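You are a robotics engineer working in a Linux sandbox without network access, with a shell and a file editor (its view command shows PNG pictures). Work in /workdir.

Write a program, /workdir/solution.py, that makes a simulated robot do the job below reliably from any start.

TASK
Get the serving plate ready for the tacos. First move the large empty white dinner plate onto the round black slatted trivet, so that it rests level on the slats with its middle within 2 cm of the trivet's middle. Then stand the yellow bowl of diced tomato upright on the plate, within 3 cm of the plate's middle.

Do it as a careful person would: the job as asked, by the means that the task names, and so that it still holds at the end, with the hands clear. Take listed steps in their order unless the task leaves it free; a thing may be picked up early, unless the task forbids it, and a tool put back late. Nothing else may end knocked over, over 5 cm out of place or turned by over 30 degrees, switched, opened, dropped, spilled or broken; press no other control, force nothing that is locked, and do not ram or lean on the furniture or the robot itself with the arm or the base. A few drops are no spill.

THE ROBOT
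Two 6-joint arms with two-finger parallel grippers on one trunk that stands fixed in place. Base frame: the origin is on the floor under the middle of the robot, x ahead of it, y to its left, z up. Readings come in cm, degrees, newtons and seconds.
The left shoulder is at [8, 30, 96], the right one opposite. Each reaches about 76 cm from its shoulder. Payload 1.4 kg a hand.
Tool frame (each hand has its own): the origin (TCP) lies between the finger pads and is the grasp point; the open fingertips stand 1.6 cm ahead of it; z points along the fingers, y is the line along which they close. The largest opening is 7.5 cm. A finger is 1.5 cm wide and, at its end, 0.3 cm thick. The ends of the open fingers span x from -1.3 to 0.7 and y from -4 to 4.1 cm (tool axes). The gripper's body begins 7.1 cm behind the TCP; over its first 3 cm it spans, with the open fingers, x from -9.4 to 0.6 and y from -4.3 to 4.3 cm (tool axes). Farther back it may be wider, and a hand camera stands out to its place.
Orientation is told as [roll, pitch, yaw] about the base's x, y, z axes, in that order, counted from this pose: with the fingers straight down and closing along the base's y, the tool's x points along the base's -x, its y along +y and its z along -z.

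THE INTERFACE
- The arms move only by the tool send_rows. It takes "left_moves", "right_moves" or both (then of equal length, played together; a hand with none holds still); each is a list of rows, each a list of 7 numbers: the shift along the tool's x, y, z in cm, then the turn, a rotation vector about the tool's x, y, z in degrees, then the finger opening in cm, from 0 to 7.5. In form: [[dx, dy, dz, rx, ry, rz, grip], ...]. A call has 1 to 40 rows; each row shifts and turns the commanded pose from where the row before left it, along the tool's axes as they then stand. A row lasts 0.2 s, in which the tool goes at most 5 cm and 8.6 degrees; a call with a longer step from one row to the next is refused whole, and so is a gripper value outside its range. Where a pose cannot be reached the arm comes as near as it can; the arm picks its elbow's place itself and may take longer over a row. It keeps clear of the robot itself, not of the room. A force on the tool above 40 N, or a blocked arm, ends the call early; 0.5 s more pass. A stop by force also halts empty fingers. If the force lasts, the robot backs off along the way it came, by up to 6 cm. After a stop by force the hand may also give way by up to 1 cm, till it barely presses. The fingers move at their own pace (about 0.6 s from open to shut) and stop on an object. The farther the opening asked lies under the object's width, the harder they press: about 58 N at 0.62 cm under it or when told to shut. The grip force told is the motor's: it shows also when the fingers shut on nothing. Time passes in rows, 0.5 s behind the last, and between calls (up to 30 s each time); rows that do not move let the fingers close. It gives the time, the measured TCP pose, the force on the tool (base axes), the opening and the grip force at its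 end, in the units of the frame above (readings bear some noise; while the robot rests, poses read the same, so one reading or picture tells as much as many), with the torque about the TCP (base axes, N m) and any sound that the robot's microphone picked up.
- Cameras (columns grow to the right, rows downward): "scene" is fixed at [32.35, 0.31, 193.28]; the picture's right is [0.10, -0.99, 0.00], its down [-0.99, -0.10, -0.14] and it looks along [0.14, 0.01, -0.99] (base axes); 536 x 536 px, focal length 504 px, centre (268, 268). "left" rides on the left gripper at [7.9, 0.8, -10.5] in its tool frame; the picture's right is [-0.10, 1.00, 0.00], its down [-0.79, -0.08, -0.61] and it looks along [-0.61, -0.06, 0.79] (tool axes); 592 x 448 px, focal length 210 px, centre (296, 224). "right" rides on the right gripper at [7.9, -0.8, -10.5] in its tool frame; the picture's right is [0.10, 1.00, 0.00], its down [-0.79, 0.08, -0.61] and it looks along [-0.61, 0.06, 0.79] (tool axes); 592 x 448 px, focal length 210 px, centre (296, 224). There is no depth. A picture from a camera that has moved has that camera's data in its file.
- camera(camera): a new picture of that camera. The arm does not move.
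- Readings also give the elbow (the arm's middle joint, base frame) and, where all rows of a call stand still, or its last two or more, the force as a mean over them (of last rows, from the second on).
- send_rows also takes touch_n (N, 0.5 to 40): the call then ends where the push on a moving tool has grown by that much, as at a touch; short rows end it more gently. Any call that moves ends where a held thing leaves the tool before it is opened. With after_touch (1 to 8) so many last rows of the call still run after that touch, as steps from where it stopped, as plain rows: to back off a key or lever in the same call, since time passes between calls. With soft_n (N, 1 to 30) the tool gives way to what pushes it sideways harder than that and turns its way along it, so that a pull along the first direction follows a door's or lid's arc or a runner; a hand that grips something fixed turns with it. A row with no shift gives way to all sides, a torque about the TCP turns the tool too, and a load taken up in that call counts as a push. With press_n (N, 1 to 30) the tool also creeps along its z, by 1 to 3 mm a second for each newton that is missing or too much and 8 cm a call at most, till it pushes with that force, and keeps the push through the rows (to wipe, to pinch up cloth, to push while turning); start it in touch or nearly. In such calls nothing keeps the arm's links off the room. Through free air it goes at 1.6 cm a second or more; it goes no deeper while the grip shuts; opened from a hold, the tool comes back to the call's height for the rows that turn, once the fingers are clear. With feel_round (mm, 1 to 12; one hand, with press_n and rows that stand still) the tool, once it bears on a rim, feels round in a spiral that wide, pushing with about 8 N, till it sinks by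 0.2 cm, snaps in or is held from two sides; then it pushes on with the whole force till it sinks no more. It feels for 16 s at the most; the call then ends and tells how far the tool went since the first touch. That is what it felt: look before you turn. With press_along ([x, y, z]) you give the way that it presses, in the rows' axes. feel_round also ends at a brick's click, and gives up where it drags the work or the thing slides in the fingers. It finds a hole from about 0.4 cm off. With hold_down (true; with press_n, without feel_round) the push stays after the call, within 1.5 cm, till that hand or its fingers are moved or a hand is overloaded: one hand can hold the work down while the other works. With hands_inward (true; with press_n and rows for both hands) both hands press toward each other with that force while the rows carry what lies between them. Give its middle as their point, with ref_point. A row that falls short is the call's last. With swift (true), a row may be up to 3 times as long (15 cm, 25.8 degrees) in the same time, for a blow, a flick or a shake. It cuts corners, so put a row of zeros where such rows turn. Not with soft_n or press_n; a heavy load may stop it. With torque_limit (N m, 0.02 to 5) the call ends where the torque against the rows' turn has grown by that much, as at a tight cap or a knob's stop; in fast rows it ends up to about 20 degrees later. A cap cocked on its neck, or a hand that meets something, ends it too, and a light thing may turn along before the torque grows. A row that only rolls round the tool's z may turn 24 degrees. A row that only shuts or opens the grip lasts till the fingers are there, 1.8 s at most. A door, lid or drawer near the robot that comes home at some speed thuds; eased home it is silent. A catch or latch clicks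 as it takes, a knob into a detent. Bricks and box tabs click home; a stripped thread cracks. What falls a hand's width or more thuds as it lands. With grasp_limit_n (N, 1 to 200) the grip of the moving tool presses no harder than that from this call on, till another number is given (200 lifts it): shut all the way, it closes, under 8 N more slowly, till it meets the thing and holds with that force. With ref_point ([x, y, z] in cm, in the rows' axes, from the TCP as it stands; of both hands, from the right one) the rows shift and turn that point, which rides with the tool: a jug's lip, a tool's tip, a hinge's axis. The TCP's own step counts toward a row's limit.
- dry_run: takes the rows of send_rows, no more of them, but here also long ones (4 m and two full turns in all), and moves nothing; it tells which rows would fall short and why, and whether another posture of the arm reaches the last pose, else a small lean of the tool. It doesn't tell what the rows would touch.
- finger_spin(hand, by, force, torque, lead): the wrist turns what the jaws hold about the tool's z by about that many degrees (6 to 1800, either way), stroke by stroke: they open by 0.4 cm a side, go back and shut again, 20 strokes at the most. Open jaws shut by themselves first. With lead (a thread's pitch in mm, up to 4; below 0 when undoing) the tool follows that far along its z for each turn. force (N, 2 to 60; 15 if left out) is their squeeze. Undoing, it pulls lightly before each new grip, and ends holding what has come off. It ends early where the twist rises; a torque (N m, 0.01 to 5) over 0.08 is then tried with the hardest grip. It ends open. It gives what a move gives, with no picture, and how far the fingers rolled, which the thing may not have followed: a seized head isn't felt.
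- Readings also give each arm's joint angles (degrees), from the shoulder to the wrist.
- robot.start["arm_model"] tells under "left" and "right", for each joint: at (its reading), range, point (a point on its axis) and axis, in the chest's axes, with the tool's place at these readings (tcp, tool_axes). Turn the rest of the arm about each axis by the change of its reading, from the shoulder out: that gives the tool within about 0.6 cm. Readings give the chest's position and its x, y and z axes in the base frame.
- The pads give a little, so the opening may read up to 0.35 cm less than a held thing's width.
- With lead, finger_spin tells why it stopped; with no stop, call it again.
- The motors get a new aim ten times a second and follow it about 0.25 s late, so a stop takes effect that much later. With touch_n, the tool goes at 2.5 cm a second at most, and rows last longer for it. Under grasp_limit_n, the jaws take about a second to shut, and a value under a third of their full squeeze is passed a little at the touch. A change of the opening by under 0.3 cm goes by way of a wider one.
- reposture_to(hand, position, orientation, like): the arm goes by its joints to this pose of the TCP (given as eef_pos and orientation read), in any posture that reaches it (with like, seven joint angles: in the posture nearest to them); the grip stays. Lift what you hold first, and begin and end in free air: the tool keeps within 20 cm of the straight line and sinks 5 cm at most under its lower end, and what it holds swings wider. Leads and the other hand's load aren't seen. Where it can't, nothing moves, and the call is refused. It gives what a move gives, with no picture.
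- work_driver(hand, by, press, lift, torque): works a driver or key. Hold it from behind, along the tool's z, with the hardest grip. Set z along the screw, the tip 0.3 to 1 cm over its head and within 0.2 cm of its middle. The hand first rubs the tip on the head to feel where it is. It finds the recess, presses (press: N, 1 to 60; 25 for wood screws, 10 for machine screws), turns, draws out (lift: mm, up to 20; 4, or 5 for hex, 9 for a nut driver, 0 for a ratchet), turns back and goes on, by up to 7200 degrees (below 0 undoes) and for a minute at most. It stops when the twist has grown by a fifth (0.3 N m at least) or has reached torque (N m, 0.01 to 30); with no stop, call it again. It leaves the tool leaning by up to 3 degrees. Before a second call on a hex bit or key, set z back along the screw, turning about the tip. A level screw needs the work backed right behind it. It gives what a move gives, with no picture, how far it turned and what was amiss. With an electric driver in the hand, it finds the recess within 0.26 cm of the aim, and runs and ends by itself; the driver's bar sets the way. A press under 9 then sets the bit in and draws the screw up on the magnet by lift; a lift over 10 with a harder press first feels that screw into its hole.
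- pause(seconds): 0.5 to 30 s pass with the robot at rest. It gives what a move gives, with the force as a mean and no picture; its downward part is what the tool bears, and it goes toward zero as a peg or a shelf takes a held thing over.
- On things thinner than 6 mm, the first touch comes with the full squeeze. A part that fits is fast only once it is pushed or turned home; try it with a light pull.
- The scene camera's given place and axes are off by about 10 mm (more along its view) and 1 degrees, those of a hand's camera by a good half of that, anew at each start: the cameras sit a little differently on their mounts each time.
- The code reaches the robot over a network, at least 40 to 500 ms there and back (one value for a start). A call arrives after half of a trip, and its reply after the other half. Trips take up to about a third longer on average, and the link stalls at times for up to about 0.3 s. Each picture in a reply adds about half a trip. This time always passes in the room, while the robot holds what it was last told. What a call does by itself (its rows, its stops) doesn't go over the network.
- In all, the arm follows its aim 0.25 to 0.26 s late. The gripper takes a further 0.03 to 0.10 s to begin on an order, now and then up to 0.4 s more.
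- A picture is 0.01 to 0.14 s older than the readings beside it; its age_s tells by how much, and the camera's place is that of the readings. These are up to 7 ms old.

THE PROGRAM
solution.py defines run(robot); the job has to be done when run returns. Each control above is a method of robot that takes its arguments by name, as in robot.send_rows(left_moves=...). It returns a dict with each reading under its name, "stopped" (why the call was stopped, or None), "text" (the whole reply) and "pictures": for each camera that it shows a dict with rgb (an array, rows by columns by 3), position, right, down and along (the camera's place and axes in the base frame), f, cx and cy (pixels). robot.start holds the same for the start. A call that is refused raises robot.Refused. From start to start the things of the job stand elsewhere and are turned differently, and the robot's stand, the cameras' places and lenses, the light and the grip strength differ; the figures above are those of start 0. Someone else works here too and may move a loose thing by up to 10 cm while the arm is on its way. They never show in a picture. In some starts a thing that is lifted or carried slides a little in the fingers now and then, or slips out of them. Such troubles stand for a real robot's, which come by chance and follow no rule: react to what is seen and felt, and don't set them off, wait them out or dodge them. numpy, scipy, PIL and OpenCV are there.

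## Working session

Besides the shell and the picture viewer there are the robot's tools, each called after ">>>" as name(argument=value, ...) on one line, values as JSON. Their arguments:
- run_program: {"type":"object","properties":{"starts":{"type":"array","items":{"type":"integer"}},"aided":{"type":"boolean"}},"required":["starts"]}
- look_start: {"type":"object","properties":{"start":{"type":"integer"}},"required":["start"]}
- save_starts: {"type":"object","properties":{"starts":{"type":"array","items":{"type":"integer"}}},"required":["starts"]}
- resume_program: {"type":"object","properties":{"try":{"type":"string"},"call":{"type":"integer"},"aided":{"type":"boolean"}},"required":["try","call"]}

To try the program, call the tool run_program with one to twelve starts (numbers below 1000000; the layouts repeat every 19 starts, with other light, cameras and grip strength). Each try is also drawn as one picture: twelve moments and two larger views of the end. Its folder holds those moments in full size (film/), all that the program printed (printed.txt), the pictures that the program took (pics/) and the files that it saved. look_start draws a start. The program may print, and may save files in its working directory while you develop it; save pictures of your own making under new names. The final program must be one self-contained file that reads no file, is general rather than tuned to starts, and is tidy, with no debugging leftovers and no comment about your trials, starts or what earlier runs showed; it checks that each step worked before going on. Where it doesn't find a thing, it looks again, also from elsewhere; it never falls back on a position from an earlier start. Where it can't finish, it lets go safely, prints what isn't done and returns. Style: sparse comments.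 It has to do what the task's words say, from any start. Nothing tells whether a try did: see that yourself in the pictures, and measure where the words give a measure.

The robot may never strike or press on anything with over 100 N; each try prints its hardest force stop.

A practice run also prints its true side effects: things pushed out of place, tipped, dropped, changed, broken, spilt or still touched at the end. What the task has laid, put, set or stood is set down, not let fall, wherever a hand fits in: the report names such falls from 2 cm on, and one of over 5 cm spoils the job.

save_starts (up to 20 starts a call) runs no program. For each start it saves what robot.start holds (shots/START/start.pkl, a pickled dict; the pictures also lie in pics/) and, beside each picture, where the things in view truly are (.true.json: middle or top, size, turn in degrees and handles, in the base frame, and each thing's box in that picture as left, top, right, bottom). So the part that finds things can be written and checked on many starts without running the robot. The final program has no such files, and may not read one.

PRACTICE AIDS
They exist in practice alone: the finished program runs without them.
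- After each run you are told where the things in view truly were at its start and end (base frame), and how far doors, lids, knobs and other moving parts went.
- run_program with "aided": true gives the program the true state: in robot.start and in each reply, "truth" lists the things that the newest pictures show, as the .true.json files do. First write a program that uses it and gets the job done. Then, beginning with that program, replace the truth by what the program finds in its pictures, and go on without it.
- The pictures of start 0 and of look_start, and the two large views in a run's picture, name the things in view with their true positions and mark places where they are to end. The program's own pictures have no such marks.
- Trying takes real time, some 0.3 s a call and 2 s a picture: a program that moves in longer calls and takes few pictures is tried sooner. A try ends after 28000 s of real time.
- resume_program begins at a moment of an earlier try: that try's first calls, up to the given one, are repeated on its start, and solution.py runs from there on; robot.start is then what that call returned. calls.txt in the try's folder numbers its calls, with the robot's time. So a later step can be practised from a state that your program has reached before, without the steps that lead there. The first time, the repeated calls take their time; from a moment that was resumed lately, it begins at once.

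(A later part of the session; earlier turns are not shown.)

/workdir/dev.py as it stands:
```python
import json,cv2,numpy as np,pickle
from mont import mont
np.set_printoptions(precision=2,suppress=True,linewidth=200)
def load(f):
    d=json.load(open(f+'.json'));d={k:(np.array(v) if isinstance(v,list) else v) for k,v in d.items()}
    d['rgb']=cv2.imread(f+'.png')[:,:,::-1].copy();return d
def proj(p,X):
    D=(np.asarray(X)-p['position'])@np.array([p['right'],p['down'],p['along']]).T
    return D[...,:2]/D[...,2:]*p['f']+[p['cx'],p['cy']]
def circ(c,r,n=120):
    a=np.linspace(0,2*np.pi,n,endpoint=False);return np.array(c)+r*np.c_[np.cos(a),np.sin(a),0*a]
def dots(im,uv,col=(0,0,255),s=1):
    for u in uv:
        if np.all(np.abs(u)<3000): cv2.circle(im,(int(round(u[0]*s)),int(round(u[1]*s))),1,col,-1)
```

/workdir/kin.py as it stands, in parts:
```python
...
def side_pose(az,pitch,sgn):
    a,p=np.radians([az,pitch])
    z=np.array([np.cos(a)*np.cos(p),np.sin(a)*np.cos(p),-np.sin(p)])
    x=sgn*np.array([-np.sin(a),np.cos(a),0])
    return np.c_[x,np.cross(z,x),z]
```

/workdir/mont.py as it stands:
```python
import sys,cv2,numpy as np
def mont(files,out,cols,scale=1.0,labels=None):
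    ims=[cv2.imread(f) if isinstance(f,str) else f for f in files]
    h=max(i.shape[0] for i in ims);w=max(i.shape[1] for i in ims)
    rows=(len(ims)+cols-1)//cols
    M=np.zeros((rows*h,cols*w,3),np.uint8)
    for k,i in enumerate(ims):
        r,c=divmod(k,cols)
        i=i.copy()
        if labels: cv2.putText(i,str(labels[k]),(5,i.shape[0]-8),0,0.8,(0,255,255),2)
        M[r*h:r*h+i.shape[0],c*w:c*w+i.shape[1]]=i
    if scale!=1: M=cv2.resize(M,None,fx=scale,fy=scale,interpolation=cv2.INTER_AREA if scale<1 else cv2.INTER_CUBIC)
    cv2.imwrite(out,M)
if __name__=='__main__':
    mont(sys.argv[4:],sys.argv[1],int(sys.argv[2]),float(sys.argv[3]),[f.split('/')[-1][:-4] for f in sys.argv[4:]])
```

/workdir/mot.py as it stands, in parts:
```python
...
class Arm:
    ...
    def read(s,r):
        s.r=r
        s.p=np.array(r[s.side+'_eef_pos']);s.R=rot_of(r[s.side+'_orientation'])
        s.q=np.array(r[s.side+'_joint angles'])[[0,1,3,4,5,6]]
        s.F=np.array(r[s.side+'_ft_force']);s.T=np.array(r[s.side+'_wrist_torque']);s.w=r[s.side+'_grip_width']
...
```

```bash
cd /workdir; sed -n 6,28p runs/005_start0/printed.txt
```

```text
 right 13.9 cmd [ 36.65 -29.84  93.  ] err [ 0.04 -0.23 -0.02] rot [-0.39 -0.1  -0.1 ] F [-1.1  1.1  3.8] T [-0.05  0.12 -0.03] w 3.5 0.1 None
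 right 16.3 cmd [ 41.76 -28.47  92.6 ] err [-0.44 -0.02 -0.3 ] rot [0.06 0.53 0.2 ] F [-3.7 -0.9  2.1] T [0.03 0.07 0.05] w 3.5 0.1 None
    [52.1, -25.7, 91.2] 0 [90.0, 92.5] meas [ 41.32 -28.49  92.3 ] pitch 17.5 roll 0.2
 right 18.5 cmd [ 41.76 -28.47  92.1 ] err [-0.29 -0.06 -0.18] rot [-0.01  0.41  0.2 ] F [-2.   0.2  2.2] T [-0.03  0.04  0.02] w 2.0 0.1 None
 right 20.1 cmd [ 41.76 -28.47  92.  ] err [-0.18 -0.07  0.04] rot [-0.21 -0.37  0.3 ] F [-1.7 -0.5  1.3] T [ 0.06 -0.22 -0.07] w 0.28 57.3 None
    [52.3, -25.7, 91.5] 2 [89.7, 93.2] meas [ 41.58 -28.54  92.04] pitch 16.7 roll -0.3
 right 22.7 cmd [ 41.95 -28.4   95.46] err [-0.58  0.03 -2.16] rot [-0.28  4.57 -0.27] F [ 1.8 -1.5 -6.1] T [-0.17  0.02  0.06] w 0.25 58.2 None
    [52.0, -25.6, 92.0] 6 [89.2, 94.8] meas [ 41.37 -28.37  93.3 ] pitch 16.8 roll 1.2
 right 24.6 cmd [ 42.34 -28.5   97.66] err [-0.95  0.06 -4.05] rot [ 1.07  9.36 -1.23] F [ 0.3  1.  -2.1] T [-0.15  0.52  0.02] w 0.26 58.0 None
    [52.0, -25.6, 92.1] 7 [88.8, 95.4] meas [ 41.39 -28.44  93.61] pitch 16.3 roll 2.5
 right 26.4 cmd [ 42.72 -28.53  99.55] err [-1.36 -0.01 -5.6 ] rot [ 2.5  13.16 -1.8 ] F [-0.4  0.4 -5.7] T [-0.19  0.77 -0.02] w 0.28 58.0 None
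    [51.9, -25.7, 92.5] 7 [89.2, 95.7] meas [ 41.36 -28.54  93.95] pitch 15.3 roll 2.4
 right 28.2 cmd [ 43.12 -28.46 101.1 ] err [-1.11 -0.12 -5.81] rot [ 2.93 13.7  -1.63] F [-3.8  1.8 -1.5] T [-0.23  0.9  -0.05] w 0.28 58.4 None
    [52.7, -25.6, 94.6] 3 [92.5, 96.7] meas [ 42.01 -28.58  95.29] pitch 12.4 roll 0.6
 right 29.6 cmd [ 42.88 -28.35 101.31] err [-0.76 -0.18 -5.64] rot [ 2.94 13.05 -1.31] F [ 1.2 -1.3 -3.8] T [-0.13  0.88 -0.04] w 0.28 57.9 None
    [52.7, -25.6, 95.0] 2 [93.3, 96.8] meas [ 42.12 -28.53  95.67] pitch 11.4 roll -0.2
    [52.7, -25.6, 95.0] 2 [93.2, 96.8] meas [ 42.12 -28.53  95.67] pitch 11.4 roll -0.2
 right 35.4 cmd [ 42.49  -1.08 101.14] err [-1.13 -1.   -6.56] rot [-7.23 11.55 -0.68] F [-3.  -2.6 -3.3] T [-0.41  0.39 -0.01] w 0.28 58.2 None
    [49.0, 6.1, 93.4] 5 [90.5, 96.3] meas [41.36 -2.08 94.58] pitch 13.5 roll -3.1
 right 36.9 cmd [ 42.87  -0.27 102.06] err [-1.18 -1.04 -7.51] rot [-8.66 12.45 -0.51] F [-3.6 -1.9 -3.5] T [-0.52  0.52  0.05] w 0.28 58.4 None
    [49.5, 6.6, 93.4] 4 [90.9, 95.8] meas [41.69 -1.31 94.55] pitch 13.7 roll -0.7
    [49.5, 6.6, 93.4] 4 [90.9, 95.8] meas [41.69 -1.31 94.55] pitch 13.7 roll -0.7
 right 40.3 cmd [42.58 -0.52 99.92] err [-0.89 -0.73 -5.52] rot [-6.2   9.09 -0.59] F [-0.4 -0.2 -4.1] T [-0.32  0.22  0.03] w 0.28 58.2 None
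```

>>> save_starts(starts=[19,20,21,22,23,24,25,26,27,28,29,30,31,32,33,34,35,36,37,38])

```text
shots/19: start.pkl, pics/000_scene.true.json, pics/000_right.true.json, pics/000_left.true.json
shots/20: start.pkl, pics/000_scene.true.json, pics/000_right.true.json, pics/000_left.true.json
shots/21: start.pkl, pics/000_scene.true.json, pics/000_right.true.json, pics/000_left.true.json
shots/22: start.pkl, pics/000_scene.true.json, pics/000_right.true.json, pics/000_left.true.json
shots/23: start.pkl, pics/000_scene.true.json, pics/000_right.true.json, pics/000_left.true.json
shots/24: start.pkl, pics/000_scene.true.json, pics/000_right.true.json, pics/000_left.true.json
shots/25: start.pkl, pics/000_scene.true.json, pics/000_right.true.json, pics/000_left.true.json
shots/26: start.pkl, pics/000_scene.true.json, pics/000_right.true.json, pics/000_left.true.json
shots/27: start.pkl, pics/000_scene.true.json, pics/000_right.true.json, pics/000_left.true.json
shots/28: start.pkl, pics/000_scene.true.json, pics/000_right.true.json, pics/000_left.true.json
shots/29: start.pkl, pics/000_scene.true.json, pics/000_right.true.json, pics/000_left.true.json
shots/30: start.pkl, pics/000_scene.true.json, pics/000_right.true.json, pics/000_left.true.json
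shots/31: start.pkl, pics/000_scene.true.json, pics/000_right.true.json, pics/000_left.true.json
shots/32: start.pkl, pics/000_scene.true.json, pics/000_right.true.json, pics/000_left.true.json
shots/33: start.pkl, pics/000_scene.true.json, pics/000_right.true.json, pics/000_left.true.json
shots/34: start.pkl, pics/000_scene.true.json, pics/000_right.true.json, pics/000_left.true.json
shots/35: start.pkl, pics/000_scene.true.json, pics/000_right.true.json, pics/000_left.true.json
shots/36: start.pkl, pics/000_scene.true.json, pics/000_right.true.json, pics/000_left.true.json
shots/37: start.pkl, pics/000_scene.true.json, pics/000_right.true.json, pics/000_left.true.json
shots/38: start.pkl, pics/000_scene.true.json, pics/000_right.true.json, pics/000_left.true.json
```

>>> save_starts(starts=[39,40,41,42,43,44,45,46,47,48,49,50,51,52,53,54,55,56,57,58])

```text
shots/39: start.pkl, pics/000_scene.true.json, pics/000_right.true.json, pics/000_left.true.json
shots/40: start.pkl, pics/000_scene.true.json, pics/000_right.true.json, pics/000_left.true.json
shots/41: start.pkl, pics/000_scene.true.json, pics/000_right.true.json, pics/000_left.true.json
shots/42: start.pkl, pics/000_scene.true.json, pics/000_right.true.json, pics/000_left.true.json
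shots/43: start.pkl, pics/000_scene.true.json, pics/000_right.true.json, pics/000_left.true.json
shots/44: start.pkl, pics/000_scene.true.json, pics/000_right.true.json, pics/000_left.true.json
shots/45: start.pkl, pics/000_scene.true.json, pics/000_right.true.json, pics/000_left.true.json
shots/46: start.pkl, pics/000_scene.true.json, pics/000_right.true.json, pics/000_left.true.json
shots/47: start.pkl, pics/000_scene.true.json, pics/000_right.true.json, pics/000_left.true.json
shots/48: start.pkl, pics/000_scene.true.json, pics/000_right.true.json, pics/000_left.true.json
shots/49: start.pkl, pics/000_scene.true.json, pics/000_right.true.json, pics/000_left.true.json
shots/50: start.pkl, pics/000_scene.true.json, pics/000_right.true.json, pics/000_left.true.json
shots/51: start.pkl, pics/000_scene.true.json, pics/000_right.true.json, pics/000_left.true.json
shots/52: start.pkl, pics/000_scene.true.json, pics/000_right.true.json, pics/000_left.true.json
shots/53: start.pkl, pics/000_scene.true.json, pics/000_right.true.json, pics/000_left.true.json
shots/54: start.pkl, pics/000_scene.true.json, pics/000_right.true.json, pics/000_left.true.json
shots/55: start.pkl, pics/000_scene.true.json, pics/000_right.true.json, pics/000_left.true.json
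shots/56: start.pkl, pics/000_scene.true.json, pics/000_right.true.json, pics/000_left.true.json
shots/57: start.pkl, pics/000_scene.true.json, pics/000_right.true.json, pics/000_left.true.json
shots/58: start.pkl, pics/000_scene.true.json, pics/000_right.true.json, pics/000_left.true.json
```

```bash
cd /workdir; python3 -c "
from dev import *
o=[]
for s in range(59):
    p=load(f'shots/{s}/pics/000_scene');T={x['name']:x for x in json.load(open(f'shots/{s}/pics/000_scene.true.json'))['things']}
    if s%19 in(0,15):print(s,[T[k]['centre'] for k in ['dinner plate','trivet','tomato bowl']],p['position'],p['f'])
    u=proj(p,T['trivet']['centre'])
    o.append(cv2.getRectSubPix(p['rgb'][:,:,::-1].copy(),(120,120),tuple(u)))
mont(o,'a.png',10,1.25)
"
```

```text
0 [[52.1, -25.7, 91.2], [49.3, 6.3, 90.8], [64.2, 26.3, 92.6]] [ 32.35   0.31 193.28] 504.4
15 [[53.6, -16.2, 91.2], [59.9, 22.1, 90.8], [56.2, 40.9, 92.6]] [ 58.23  26.57 194.37] 531.6
19 [[52.1, -25.7, 91.2], [49.3, 6.3, 90.8], [64.2, 26.3, 92.6]] [ 57.13  18.68 191.56] 543.7
34 [[53.6, -16.2, 91.2], [59.9, 22.1, 90.8], [56.2, 40.9, 92.6]] [ 47.29 -26.38 189.51] 474.3
38 [[52.1, -25.7, 91.2], [49.3, 6.3, 90.8], [64.2, 26.3, 92.6]] [ 59.15 -32.11 189.28] 478.5
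53 [[53.6, -16.2, 91.2], [59.9, 22.1, 90.8], [56.2, 40.9, 92.6]] [ 31.31  32.38 191.29] 567.7
57 [[52.1, -25.7, 91.2], [49.3, 6.3, 90.8], [64.2, 26.3, 92.6]] [ 48.33  27.59 189.19] 558.4
```

View /workdir/a.png

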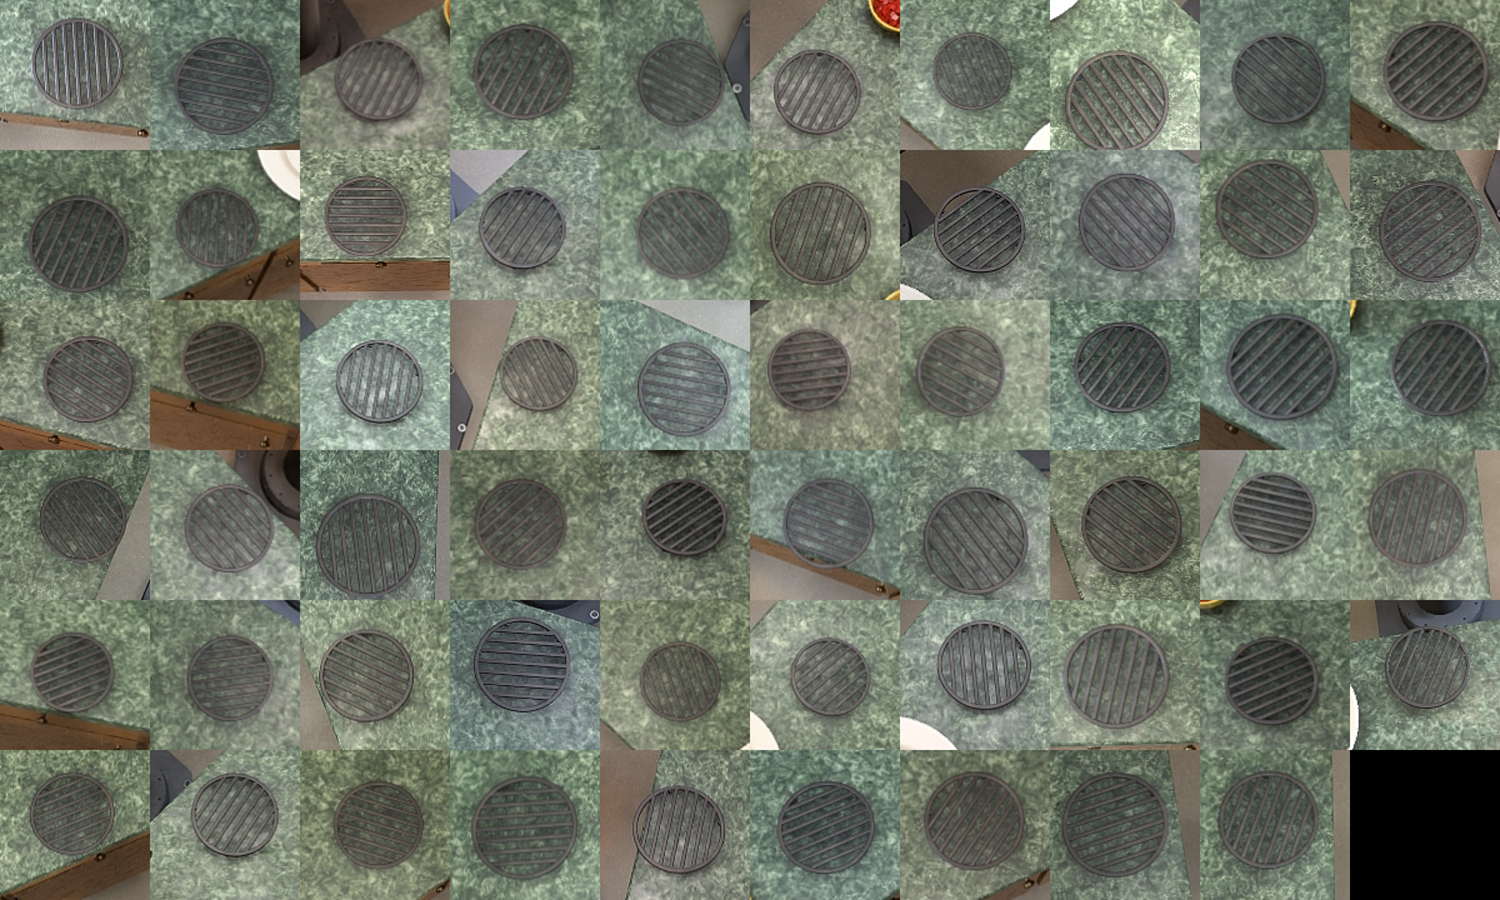

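```bash
cd /workdir; cat > vis.py <<'E'
import cv2
import numpy as np
from scipy import ndimage, optimize
from scipy.spatial.transform import Rotation as Rot

COUNTER = 90.0
PLATE_R, PLATE_H = 13.4, 2.4
TRIVET_R, TRIVET_H = 7.65, 1.5
BOWL_R, BOWL_H = 5.72, 5.05
CELL = 0.2
GRID_X, GRID_Y = np.arange(15, 95, CELL), np.arange(-72, 72, CELL)


def project(pic, points):
    axes = np.array([pic["right"], pic["down"], pic["along"]])
    local = (np.asarray(points) - pic["position"]) @ axes.T
    depth = np.maximum(local[..., 2:], 0.05)
    return local[..., :2] / depth * pic["f"] + [pic["cx"], pic["cy"]]


def top_view(pic, height):
    """The picture as it would look from straight above, on a plane over the counter."""
    x, y = np.meshgrid(GRID_X, GRID_Y, indexing="ij")
    uv = project(pic, np.dstack([x, y, np.full_like(x, COUNTER + height)])).astype(np.float32)
    rgb = np.asarray(pic["rgb"], np.float32)
    return cv2.remap(rgb, uv[..., 0], uv[..., 1], cv2.INTER_LINEAR, borderMode=cv2.BORDER_REPLICATE)


def whiteness(rgb):
    return np.log(rgb.min(-1) + 30)


def greyness(rgb):
    return (rgb[..., 0] + rgb[..., 2] - 2 * rgb[..., 1]) / (rgb.sum(-1) + 30)


def yellowness(rgb):
    return (np.minimum(rgb[..., 0], 1.15 * rgb[..., 1]) - rgb[..., 2]) / (rgb.max(-1) + 40)


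def redness(rgb):
    return (rgb[..., 0] - 2 * rgb[..., 1:].max(-1)) / (rgb[..., 0] + 20)


def kernel_grid(radius):
    n = int(radius / CELL) + 5
    x, y = np.mgrid[-n:n + 1, -n:n + 1] * CELL
    return x, y, np.hypot(x, y) + 1e-6


def ring_score(feature, radius, soft, width=0.25):
    """Per cell, the share of a circle around it across which the feature falls outward."""
    smooth = cv2.GaussianBlur(feature, (0, 0), 1.2)
    gx, gy = np.gradient(smooth)
    norm = np.hypot(gx, gy) + soft
    x, y, r = kernel_grid(radius)
    ring = np.exp(-0.5 * ((r - radius) / width) ** 2)
    ring /= ring.sum()
    return -cv2.filter2D(gx / norm, -1, ring * x / r) - cv2.filter2D(gy / norm, -1, ring * y / r)


def band_mean(feature, inner, outer):
    r = kernel_grid(outer)[2]
    band = ((r >= inner) & (r <= outer)).astype(np.float32)
    return cv2.filter2D(feature.astype(np.float32), -1, band / band.sum())


def peak(score):
    i, j = np.unravel_index(np.argmax(score), score.shape)
    return np.array([GRID_X[i], GRID_Y[j]]), float(score[i, j])
E
cat > t1.py <<'E'
from dev import *
from vis import *
import time
def second(sc):
    i,j=np.unravel_index(np.argmax(sc),sc.shape);s=sc.copy();s[max(0,i-15):i+15,max(0,j-15):j+15]=-1;return s.max()
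for s in range(59):
    p=load(f'shots/{s}/pics/000_scene');T={x['name']:np.array(x['centre'][:2]) for x in json.load(open(f'shots/{s}/pics/000_scene.true.json'))['things']}
    t=time.time();o=''
    for n,f,r,h,soft in [('dinner plate',whiteness,PLATE_R,PLATE_H,.04),('trivet',greyness,TRIVET_R,1.2,.006),('tomato bowl',yellowness,BOWL_R,BOWL_H,.02)]:
        F=f(top_view(p,h));sc=ring_score(F,r,soft)
        c,v=peak(sc);o+=' | %5.1f %5.1f %.2f %.2f'%(*(c-T[n]),v,second(sc))
    print(s,o,round(time.time()-t,2))
E
python3 t1.py
```

```text
0  |   1.5   0.1 0.65 0.20 |   1.9  -0.1 0.67 0.36 |   1.8  -0.7 0.71 0.32 0.22
1  |  -1.5   0.2 0.58 0.24 |  -1.7   0.3 0.66 0.28 |  -1.7   0.1 0.58 0.30 0.16
2  |   1.3  -0.3 0.64 0.21 |   1.1   0.2 0.44 0.27 |   1.1  -0.1 0.50 0.22 0.16
3  |   0.6  -0.7 0.39 0.22 |   0.5   0.1 0.59 0.29 |   0.8   0.5 0.59 0.37 0.17
4  |  -0.4   2.1 0.75 0.19 |  -0.4   1.5 0.58 0.28 |  -0.8   1.1 0.76 0.26 0.16
5  |   0.8  -3.1 0.75 0.20 |   1.0  -3.3 0.59 0.31 |   1.2  -4.0 0.65 0.27 0.16
6  |  -0.2   0.8 0.74 0.19 |   0.1   0.9 0.63 0.35 |   0.8   0.6 0.63 0.32 0.16
7  |   3.7   2.5 0.68 0.19 |   3.6   2.0 0.67 0.25 |   3.5   1.8 0.69 0.28 0.16
8  |   0.6  -0.4 0.76 0.22 |   0.5  -0.5 0.63 0.30 |   0.2  -1.2 0.68 0.33 0.16
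9  |   1.3  -1.3 0.63 0.19 |   1.4  -1.1 0.64 0.32 |   1.2  -1.3 0.53 0.27 0.17
10  |  -2.8  -0.2 0.77 0.20 |  -3.0  -0.5 0.70 0.30 |  -3.4  -1.0 0.71 0.31 0.16
11  |   0.1   1.5 0.69 0.22 |   0.1   1.5 0.67 0.29 |  -0.1   1.4 0.63 0.28 0.17
12  |   1.9   2.1 0.77 0.20 |   1.7   1.7 0.67 0.30 |   1.3   1.3 0.60 0.27 0.17
13  |   0.2  -0.8 0.73 0.20 |   0.1  -0.7 0.61 0.25 |  -0.0  -1.2 0.69 0.33 0.16
14  |  -1.6  -1.1 0.54 0.20 |  -1.3  -1.1 0.66 0.30 |  -1.3  -1.6 0.59 0.30 0.15
15  |   1.4   0.6 0.77 0.19 |   1.1   0.5 0.63 0.28 |   1.2   0.3 0.74 0.30 0.15
16  |   1.1   0.1 0.76 0.22 |   1.0   0.2 0.52 0.31 |   1.3  -0.5 0.64 0.26 0.15
17  |  -0.6   0.7 0.62 0.21 |  -0.5   0.0 0.58 0.32 |  -0.4  -0.7 0.79 0.30 0.16
18  |   0.6  -3.3 0.57 0.20 |   0.2  -2.8 0.63 0.38 |   0.1  -2.3 0.74 0.32 0.17
19  |  -0.1   1.7 0.66 0.19 |  -0.3   1.1 0.66 0.28 |  -0.6   1.1 0.75 0.27 0.15
20  |  -0.3  -1.8 0.60 0.20 |  -0.1  -2.3 0.67 0.33 |  -0.3  -3.3 0.57 0.28 0.15
21  |   2.3   0.1 0.39 0.21 |   2.3   1.0 0.61 0.34 |   2.1   0.9 0.50 0.28 0.15
22  |   1.0  -0.3 0.60 0.23 |   1.3  -0.1 0.57 0.30 |   1.8  -0.5 0.65 0.32 0.16
23  |   3.0   1.1 0.72 0.22 |   2.6   1.1 0.58 0.30 |   2.0   0.9 0.51 0.31 0.15
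24  |   1.4   2.1 0.72 0.18 |   1.4   2.3 0.56 0.22 |   1.4   2.6 0.67 0.27 0.15
25  |  -2.2  -1.6 0.78 0.23 |  -2.5  -1.7 0.60 0.33 |  -2.6  -2.6 0.64 0.30 0.15
26  |   0.1  -2.9 0.49 0.22 |   0.2  -2.6 0.59 0.30 |   0.1  -2.6 0.67 0.30 0.16
27  |   1.8   0.0 0.72 0.21 |   1.3   0.1 0.69 0.29 |   0.6   0.2 0.66 0.28 0.19
28  |   1.7  -0.7 0.41 0.21 |   1.6  -0.3 0.52 0.31 |   1.0   0.1 0.48 0.30 0.18
29  |   1.8  -2.2 0.71 0.21 |   1.6  -2.1 0.69 0.38 |   1.2  -2.6 0.70 0.34 0.17
30  |  -0.9  -1.7 0.50 0.20 |  -0.9  -1.3 0.54 0.31 |  -0.7  -1.0 0.68 0.35 0.17
31  |  -0.1   1.9 0.73 0.21 |  -0.1   0.9 0.50 0.28 |  -0.5   0.5 0.77 0.26 0.17
32  |   1.2   3.0 0.68 0.20 |   0.9   3.1 0.62 0.25 |   0.6   3.4 0.71 0.25 0.16
33  |   0.8   0.1 0.65 0.19 |   0.7  -0.1 0.67 0.28 |   0.5  -0.6 0.72 0.32 0.17
34  |   1.6   0.6 0.54 0.21 |   1.7   1.7 0.56 0.32 |   1.4   1.3 0.41 0.27 0.17
35  |   0.1  -0.7 0.72 0.21 |   0.4  -0.4 0.51 0.34 |   0.7  -0.5 0.70 0.33 0.17
36  |   1.6   0.9 0.65 0.16 |   1.5   1.4 0.54 0.28 |   1.6   1.7 0.68 0.27 0.17
37  |   1.2  -0.1 0.70 0.19 |   1.0  -0.2 0.65 0.33 |   0.5  -0.9 0.62 0.33 0.17
38  |  -0.9   1.7 0.62 0.22 |  -1.3   2.1 0.59 0.33 |  -1.2   1.5 0.53 0.32 0.17
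39  |   0.9  -1.6 0.55 0.21 |   0.9  -1.3 0.63 0.26 |   1.1  -1.1 0.73 0.30 0.16
40  |   0.3   0.9 0.66 0.21 |   0.5   0.6 0.67 0.34 |   0.1  -0.1 0.68 0.35 0.17
41  |   0.2   0.9 0.64 0.22 |  -0.1   1.1 0.60 0.33 |  -0.0   1.3 0.67 0.36 0.16
42  |  -1.2   1.1 0.65 0.19 |  -1.2   0.5 0.60 0.32 |  -1.6  -0.7 0.71 0.30 0.17
43  |  -1.4  -1.5 0.59 0.23 |  -1.6  -1.1 0.56 0.26 |  -1.4  -0.8 0.67 0.24 0.17
44  |  -0.2  -1.4 0.77 0.20 |  -0.3  -1.5 0.65 0.34 |  -0.4  -2.4 0.65 0.32 0.17
45  |   1.1   0.7 0.70 0.19 |   1.0   0.4 0.59 0.30 |   1.1  -0.6 0.64 0.31 0.16
46  |   0.2   2.0 0.70 0.22 |   0.3   2.3 0.57 0.32 |   0.4   2.0 0.52 0.27 0.15
47  |   0.1   1.5 0.74 0.22 |  -0.2   1.3 0.64 0.31 |  -0.6   0.7 0.72 0.32 0.16
48  |  -1.2  -0.2 0.77 0.20 |  -1.2  -0.3 0.69 0.33 |  -1.4  -0.8 0.60 0.31 0.18
49  |  -1.3   0.5 0.68 0.20 |  -1.3   0.7 0.49 0.28 |  -1.1   0.8 0.66 0.35 0.16
50  |   2.5  -1.5 0.46 0.20 |   2.3  -0.3 0.57 0.26 |   1.9   0.1 0.50 0.28 0.16
51  |  -0.0   2.2 0.72 0.19 |  -0.1   2.5 0.54 0.28 |   0.2   2.2 0.58 0.33 0.17
52  |  -0.6  -1.1 0.47 0.21 |  -0.3  -0.5 0.56 0.27 |  -0.5   0.2 0.39 0.27 0.17
53  |   0.4  -0.2 0.72 0.19 |  -0.3   0.3 0.68 0.25 |  -0.6   0.3 0.72 0.31 0.16
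54  |   0.9  -0.5 0.76 0.19 |   0.8  -0.6 0.53 0.28 |   0.7  -1.3 0.61 0.29 0.16
55  |  -1.2  -0.3 0.69 0.23 |  -0.5   0.0 0.65 0.28 |  -0.2   0.3 0.66 0.27 0.16
56  |   0.6  -0.5 0.58 0.23 |   0.6  -0.2 0.64 0.26 |   0.7  -0.1 0.65 0.33 0.16
57  |   1.7  -0.5 0.72 0.19 |   1.3  -0.3 0.66 0.26 |   1.2  -0.1 0.72 0.32 0.16
58  |   1.3  -0.6 0.63 0.24 |   0.9  -0.9 0.68 0.27 |   0.7  -0.9 0.76 0.36 0.15
```

```bash
cd /workdir; cat > chain.py <<'E'
UP = np.array([0.0, 0.0, 1.0])
FINGERS_DOWN = np.diag([-1.0, 1.0, -1.0])
FINGERS_AHEAD = np.array([[0.0, 0.0, 1.0], [0.0, 1.0, 0.0], [-1.0, 0.0, 0.0]])


def euler(order, angles):
    return Rot.from_euler(order, angles, degrees=True).as_matrix()


def turn(vector):
    return Rot.from_rotvec(vector, degrees=True).as_matrix()


def turn_of(matrix):
    return Rot.from_matrix(matrix).as_rotvec(degrees=True)


def heading(azimuth):
    return np.array([np.cos(np.radians(azimuth)), np.sin(np.radians(azimuth)), 0.0])


def azimuth_of(vector):
    return float(np.degrees(np.arctan2(vector[1], vector[0])))


def above(place, height):
    return np.array([place[0], place[1], COUNTER + height])


def pinch_axes(azimuth, pitch, side):
    """Fingers along the azimuth, pitched down, closing in the upright plane; camera left if side is 1."""
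    return euler("ZYX", [azimuth, pitch, 90 * side]) @ FINGERS_AHEAD


class Chain:
    """Closed-form model of one arm. Angles: base, shoulder, elbow, wrist pitch, swing, roll."""

    def __init__(self, model, chest):
        point = np.array(model["point"]) + chest
        tcp, axes = np.array(model["tcp"]) + chest, turn(turn_of(np.array(model["tool_axes"]).T))
        hub = point[6] + axes[:, 2] * ((point[5] - point[6]) @ axes[:, 2])
        self.base = np.array([*point[0][:2], point[1][2]])
        self.offset = np.linalg.norm(point[1] - self.base)
        self.hub = axes.T @ (hub - tcp)
        self.links = np.linalg.norm(np.diff([point[1], point[3], point[4], hub], axis=0), axis=1)
        self.range = np.array(model["range"])[[0, 1, 3, 4, 5, 6]]
        self.range[0] = -120, 120
        self.range[4] -= 90
        self.range[1:4] += (self.angles(tcp, axes)[1:4] - np.array(model["at"])[[1, 3, 4]])[:, None]

    def angles(self, tcp, axes):
        hub = tcp + axes @ self.hub - self.base
        yaw = azimuth_of(hub)
        local = euler("Z", -yaw) @ axes @ FINGERS_AHEAD.T
        pitch, swing = np.arctan2(-local[2, 0], local[0, 0]), np.arcsin(np.clip(local[1, 0], -1, 1))
        roll = np.arctan2(-local[1, 2], local[1, 1])
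        upper, fore, last = self.links
        out = np.hypot(*hub[:2]) - self.offset - last * np.cos(pitch)
        down = -hub[2] - last * np.sin(pitch)
        bend = np.arccos(np.clip((out ** 2 + down ** 2 - upper ** 2 - fore ** 2) / (2 * upper * fore), -1, 1))
        lean = np.arctan2(down, out) - np.arctan2(fore * np.sin(bend), upper + fore * np.cos(bend))
        return np.array([yaw, *np.degrees([lean, bend, pitch - lean - bend, swing, roll])])

    def joints(self, angles):
        """Shoulder, elbow, wrist and hub."""
        slopes = np.radians(np.cumsum(angles[1:4]))
        out = self.offset + np.r_[0, np.cumsum(self.links * np.cos(slopes))]
        down = np.r_[0, np.cumsum(self.links * np.sin(slopes))]
        return self.base + np.outer(out, heading(angles[0])) - np.outer(down, UP)

    def pose(self, angles):
        axes = euler("Z", angles[0]) @ euler("YZX", [sum(angles[1:4]), *angles[4:]]) @ FINGERS_AHEAD
        return self.joints(angles)[3] - axes @ self.hub, axes

    def margin(self, angles):
        """Degrees left to the nearest joint limit; a stretched elbow counts as one."""
        return min(np.min(angles - self.range[:, 0]), np.min(self.range[:, 1] - angles), (angles[2] - 14) / 2)
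E
cat > t2.py <<'E'
from dev import *
from vis import *
exec(open('chain.py').read())
d=pickle.load(open('shots/6/start.pkl','rb'))
C=Chain(d['arm_model']['right'],np.array([0,0,96.]));print(C.range,C.links,C.hub,C.base)
import kin
print(pinch_axes(15,20,1)-kin.side_pose(15,20,1))
q=C.angles(np.array([41.47,-28.55,93.3]),pinch_axes(15,20,1));print(q,C.pose(q)[0])
for side in (1,-1):
  print('side',side)
  for y in range(-52,35,7):
    o='%4d '%y
    for x in range(38,72,4):
        ok=[]
        for az in range(-80,100,5):
            m=min(C.margin(C.angles(above((x,y),h)-r*heading(az),pinch_axes(az,p,side))) for r,h,p in [(16,3,22),(10.7,2.2,17),(10.7,11,-4)])
            if m>3: ok.append(az)
        o+=' %3d..%3d'%(min(ok),max(ok)) if ok else '    -    '
    print(o)
E
python3 t2.py
```

```text
[[-120.    120.  ]
 [-177.98   28.02]
 [ -11.78  161.22]
 [ -74.23  101.77]
 [ -88.     88.  ]
 [-118.    118.  ]] [26.4  25.22  7.41] [ -4.4    0.   -16.63] [  6. -30.  96.]
[[ 0. -0. -0.]
 [-0.  0. -0.]
 [-0. -0.  0.]]
[-17.66 -92.12 146.31 -30.81  30.47  77.64] [ 41.47 -28.55  93.3 ]
side 1
 -52     -        -     -20..-20 -50.. 15 -50.. 25 -50.. 25 -50.. 30 -50.. 30 -50.. 25
 -45     -        -        -     -15.. 10 -40.. 25 -40.. 30 -40.. 35 -40.. 35 -45.. 35
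 -38     -        -        -        -     -30.. 30 -35.. 40 -35.. 40 -35.. 45 -35.. 40
 -31     -        -        -        -     -20.. 35 -25.. 45 -25.. 50 -30.. 50 -30.. 45
 -24     -        -        -        -     -10.. 45 -20.. 55 -20.. 55 -20.. 55 -25.. 55
 -17     -        -        -      25.. 40 -10.. 55 -10.. 60 -15.. 65 -15.. 65 -20.. 60
 -10     -        -        -       5.. 65   0.. 70  -5.. 70 -10.. 70 -10.. 65 -10.. 65
  -3     -        -      15.. 75  10.. 75   5.. 80   0.. 80  -5.. 75  -5.. 70 -10.. 65
   4   30.. 80  20.. 85  15.. 90  10.. 85  10.. 85   5.. 85   0.. 80   0.. 75  -5.. 65
  11   30.. 95  25.. 95  20.. 95  15.. 95  10.. 90  10.. 85   5.. 80   5.. 70   0.. 65
  18   30.. 95  25.. 95  20.. 95  20.. 95  15.. 90  10.. 85  10.. 75   5.. 70   5.. 60
  25   30.. 95  25.. 95  25.. 95  20.. 95  15.. 85  15.. 80  10.. 70  10.. 60  15.. 50
  32   30.. 95  30.. 95  25.. 95  25.. 85  20.. 80  15.. 70  20.. 60  30.. 45    -    
side -1
 -52     -        -     -35..-35 -70.. -5 -70..  0 -75..  5 -75..  5 -70.. 10 -65.. 10
 -45     -        -        -     -50..-25 -60..  5 -65.. 10 -65.. 10 -65.. 15 -60.. 15
 -38     -        -        -        -     -50.. 10 -55.. 15 -60.. 20 -60.. 20 -55.. 20
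 -31     -        -        -        -     -40.. 15 -50.. 25 -50.. 25 -50.. 25 -50.. 30
 -24     -        -        -        -     -30.. 25 -40.. 30 -45.. 30 -45.. 35 -45.. 35
 -17     -        -        -      -5.. 10 -25.. 40 -35.. 40 -35.. 40 -40.. 40 -35.. 40
 -10     -        -      20.. 20 -15.. 45 -25.. 45 -30.. 45 -30.. 45 -30.. 45 -30.. 45
  -3     -      30.. 30  -5.. 55 -15.. 55 -20.. 55 -25.. 55 -25.. 55 -20.. 55 -20.. 55
   4   15.. 40   0.. 65  -5.. 65 -10.. 65 -15.. 60 -15.. 60 -15.. 60 -15.. 60 -10.. 60
  11    5.. 75   0.. 75  -5.. 70 -10.. 70 -10.. 70 -10.. 70  -5.. 65  -5.. 65   0.. 65
  18    5.. 85   0.. 80   0.. 80   0.. 75   0.. 75   0.. 75   5.. 70  10.. 70  15.. 70
  25   10.. 90  10.. 85  10.. 85  10.. 80  10.. 80  15.. 80  20.. 75  25.. 75  35.. 65
  32   20.. 95  20.. 90  20.. 90  25.. 85  25.. 85  30.. 85  35.. 75  50.. 60    -    
```

```bash
cd /workdir; cat > t2.py <<'E'
from dev import *
from vis import *
exec(open('chain.py').read())
d=pickle.load(open('shots/6/start.pkl','rb'))
C=Chain(d['arm_model']['right'],np.array([0,0,96.]))
xs=[42,44,46,47,48,50,52,56]
print(' '*22,*['%8d'%x for x in xs])
for side in (1,-1):
  for r,h,p,dq in [(16,3,22,0),(15,3,30,0),(15,3,40,0),(15,3,50,0),(10.7,2.6,24,0),(10.7,2.6,18,0),(10.7,5,10,15),(16,10,30,0),(16,10,45,0)]:
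    o='%2d %4.1f %4.1f %4.1f %2d '%(side,r,h,p,dq)
    for x in xs:
        ok=[]
        for az in range(-80,100,5):
            m=C.margin(C.angles(above((x,-30),h)-r*heading(az),pinch_axes(az,p,side))-[0,0,dq/7,dq,0,0])
            if m>2: ok.append(az)
        g=[(a,b) for a,b in zip(ok,ok[1:]) if b-a>5]
        o+=(' %3d..%3d'%(min(ok),max(ok)) if ok else '    -    ')+(str(g[0]) if g else '')
    print(o)
E
python3 t2.py
```

```text
                             42       44       46       47       48       50       52       56
 1 16.0  3.0 22.0  0   10.. 55  15.. 55  10.. 55  10.. 55  10.. 55  10.. 55 -20.. 55(-20, 5) -25.. 55
 1 15.0  3.0 30.0  0  -15.. 60(-15, 0) -15.. 60(-15, 0) -15.. 60(-15, 0) -15.. 60 -15.. 60 -20.. 60 -20.. 60 -20.. 60
 1 15.0  3.0 40.0  0  -15.. 65 -15.. 65 -15.. 65 -15.. 65 -15.. 65 -15.. 65 -20.. 60 -20.. 60
 1 15.0  3.0 50.0  0  -15.. 70 -15.. 70 -15.. 70 -15.. 70 -15.. 65 -15.. 65 -15.. 65 -20.. 60
 1 10.7  2.6 24.0  0   10.. 65  10.. 65 -20.. 65(-20, 5) -25.. 65(-20, 0) -25.. 65 -25.. 65 -25.. 65 -30.. 60
 1 10.7  2.6 18.0  0   15.. 60  15.. 60  10.. 60 -25.. 60(-25, 10) -25.. 60(-25, 5) -30.. 60(-15, 0) -30.. 60 -30.. 60
 1 10.7  5.0 10.0 15   20.. 55 -30.. 60(-30, 15) -30.. 60(-30, 15) -30.. 60(-30, 10) -35.. 60(-25, 10) -35.. 60(-20, 0) -35.. 60 -40.. 60
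 1 16.0 10.0 30.0  0  -10.. 50 -15.. 50 -15.. 50 -15.. 50 -15.. 55 -20.. 55 -20.. 55 -20.. 55
 1 16.0 10.0 45.0  0  -10.. 55 -15.. 55 -15.. 55 -15.. 55 -15.. 55 -15.. 55 -15.. 55 -20.. 55
-1 16.0  3.0 22.0  0  -55..-10 -55..-15 -55..-10 -55..-10 -55..-10 -55..-10 -55.. 20(-5, 20) -55.. 25
-1 15.0  3.0 30.0  0  -60.. 15(0, 15) -60.. 15(0, 15) -60.. 15(0, 15) -60.. 15 -60.. 15 -60.. 20 -60.. 20 -60.. 20
-1 15.0  3.0 40.0  0  -65.. 15 -65.. 15 -65.. 15 -65.. 15 -65.. 15 -65.. 15 -60.. 20 -60.. 20
-1 15.0  3.0 50.0  0  -70.. 15 -70.. 15 -70.. 15 -70.. 15 -65.. 15 -65.. 15 -65.. 15 -60.. 20
-1 10.7  2.6 24.0  0  -65..-10 -65..-10 -65.. 20(-5, 20) -65.. 25(0, 20) -65.. 25 -65.. 25 -65.. 25 -60.. 30
-1 10.7  2.6 18.0  0  -60..-15 -60..-15 -60..-10 -60.. 25(-10, 25) -60.. 25(-5, 25) -60.. 30(0, 15) -60.. 30 -60.. 30
-1 10.7  5.0 10.0 15  -55..-20 -60.. 30(-15, 30) -60.. 30(-15, 30) -60.. 30(-10, 30) -60.. 35(-10, 25) -60.. 35(0, 20) -60.. 35 -60.. 40
-1 16.0 10.0 30.0  0  -50.. 10 -50.. 15 -50.. 15 -50.. 15 -55.. 15 -55.. 20 -55.. 20 -55.. 20
-1 16.0 10.0 45.0  0  -55.. 10 -55.. 15 -55.. 15 -55.. 15 -55.. 15 -55.. 15 -55.. 15 -55.. 20
```

```bash
cd /workdir; cat > t3.py <<'E'
from dev import *
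from vis import *
exec(open('chain.py').read())
o=[]
for s in range(12):
  d=pickle.load(open(f'shots/{s}/start.pkl','rb'))
  for side in ['right','left']:
    p=d['pictures'][side];R=euler('xyz',d[side+'_orientation'])@FINGERS_DOWN;t=np.array(d[side+'_eef_pos'])
    if s<5:print(s,side,R.T@(p['position']-t),R.T@p['along'],R.T@p['right'],p['f'],p['rgb'].shape)
    im=cv2.resize(p['rgb'][:,:,::-1],None,fx=1,fy=1)
    dots(im,project(p,t+np.array([[x,y,1.6] for x in(-1.3,.7) for y in(-3.75,3.75)])@R.T))
    o.append(im[160:400,110:480])
mont(o,'a.png',4,1)
E
python3 t3.py
```

```text
0 right [  7.92  -0.84 -10.45] [-0.61  0.06  0.79] [ 0.1  1.  -0. ] 209.6 (448, 592, 3)
0 left [  8.02   0.85 -10.63] [-0.61 -0.06  0.79] [-0.1  1.  -0. ] 209.6 (448, 592, 3)
1 right [  7.95  -0.76 -10.48] [-0.61  0.06  0.79] [ 0.1  1.  -0. ] 209.6 (448, 592, 3)
1 left [  7.86   0.86 -10.57] [-0.61 -0.06  0.79] [-0.1  1.  -0. ] 209.6 (448, 592, 3)
2 right [  7.92  -0.74 -10.48] [-0.61  0.06  0.79] [ 0.1  1.  -0. ] 209.6 (448, 592, 3)
2 left [  7.77   0.73 -10.61] [-0.61 -0.06  0.79] [-0.1  1.  -0. ] 209.6 (448, 592, 3)
3 right [  7.92  -0.72 -10.45] [-0.61  0.06  0.79] [ 0.1  1.  -0. ] 209.6 (448, 592, 3)
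3 left [  7.88   0.7  -10.6 ] [-0.61 -0.06  0.79] [-0.1  1.   0. ] 209.6 (448, 592, 3)
4 right [  7.95  -0.78 -10.49] [-0.61  0.06  0.79] [0.1 1.  0. ] 209.6 (448, 592, 3)
4 left [  7.94   0.86 -10.59] [-0.61 -0.06  0.79] [-0.1  1.  -0. ] 209.6 (448, 592, 3)
```

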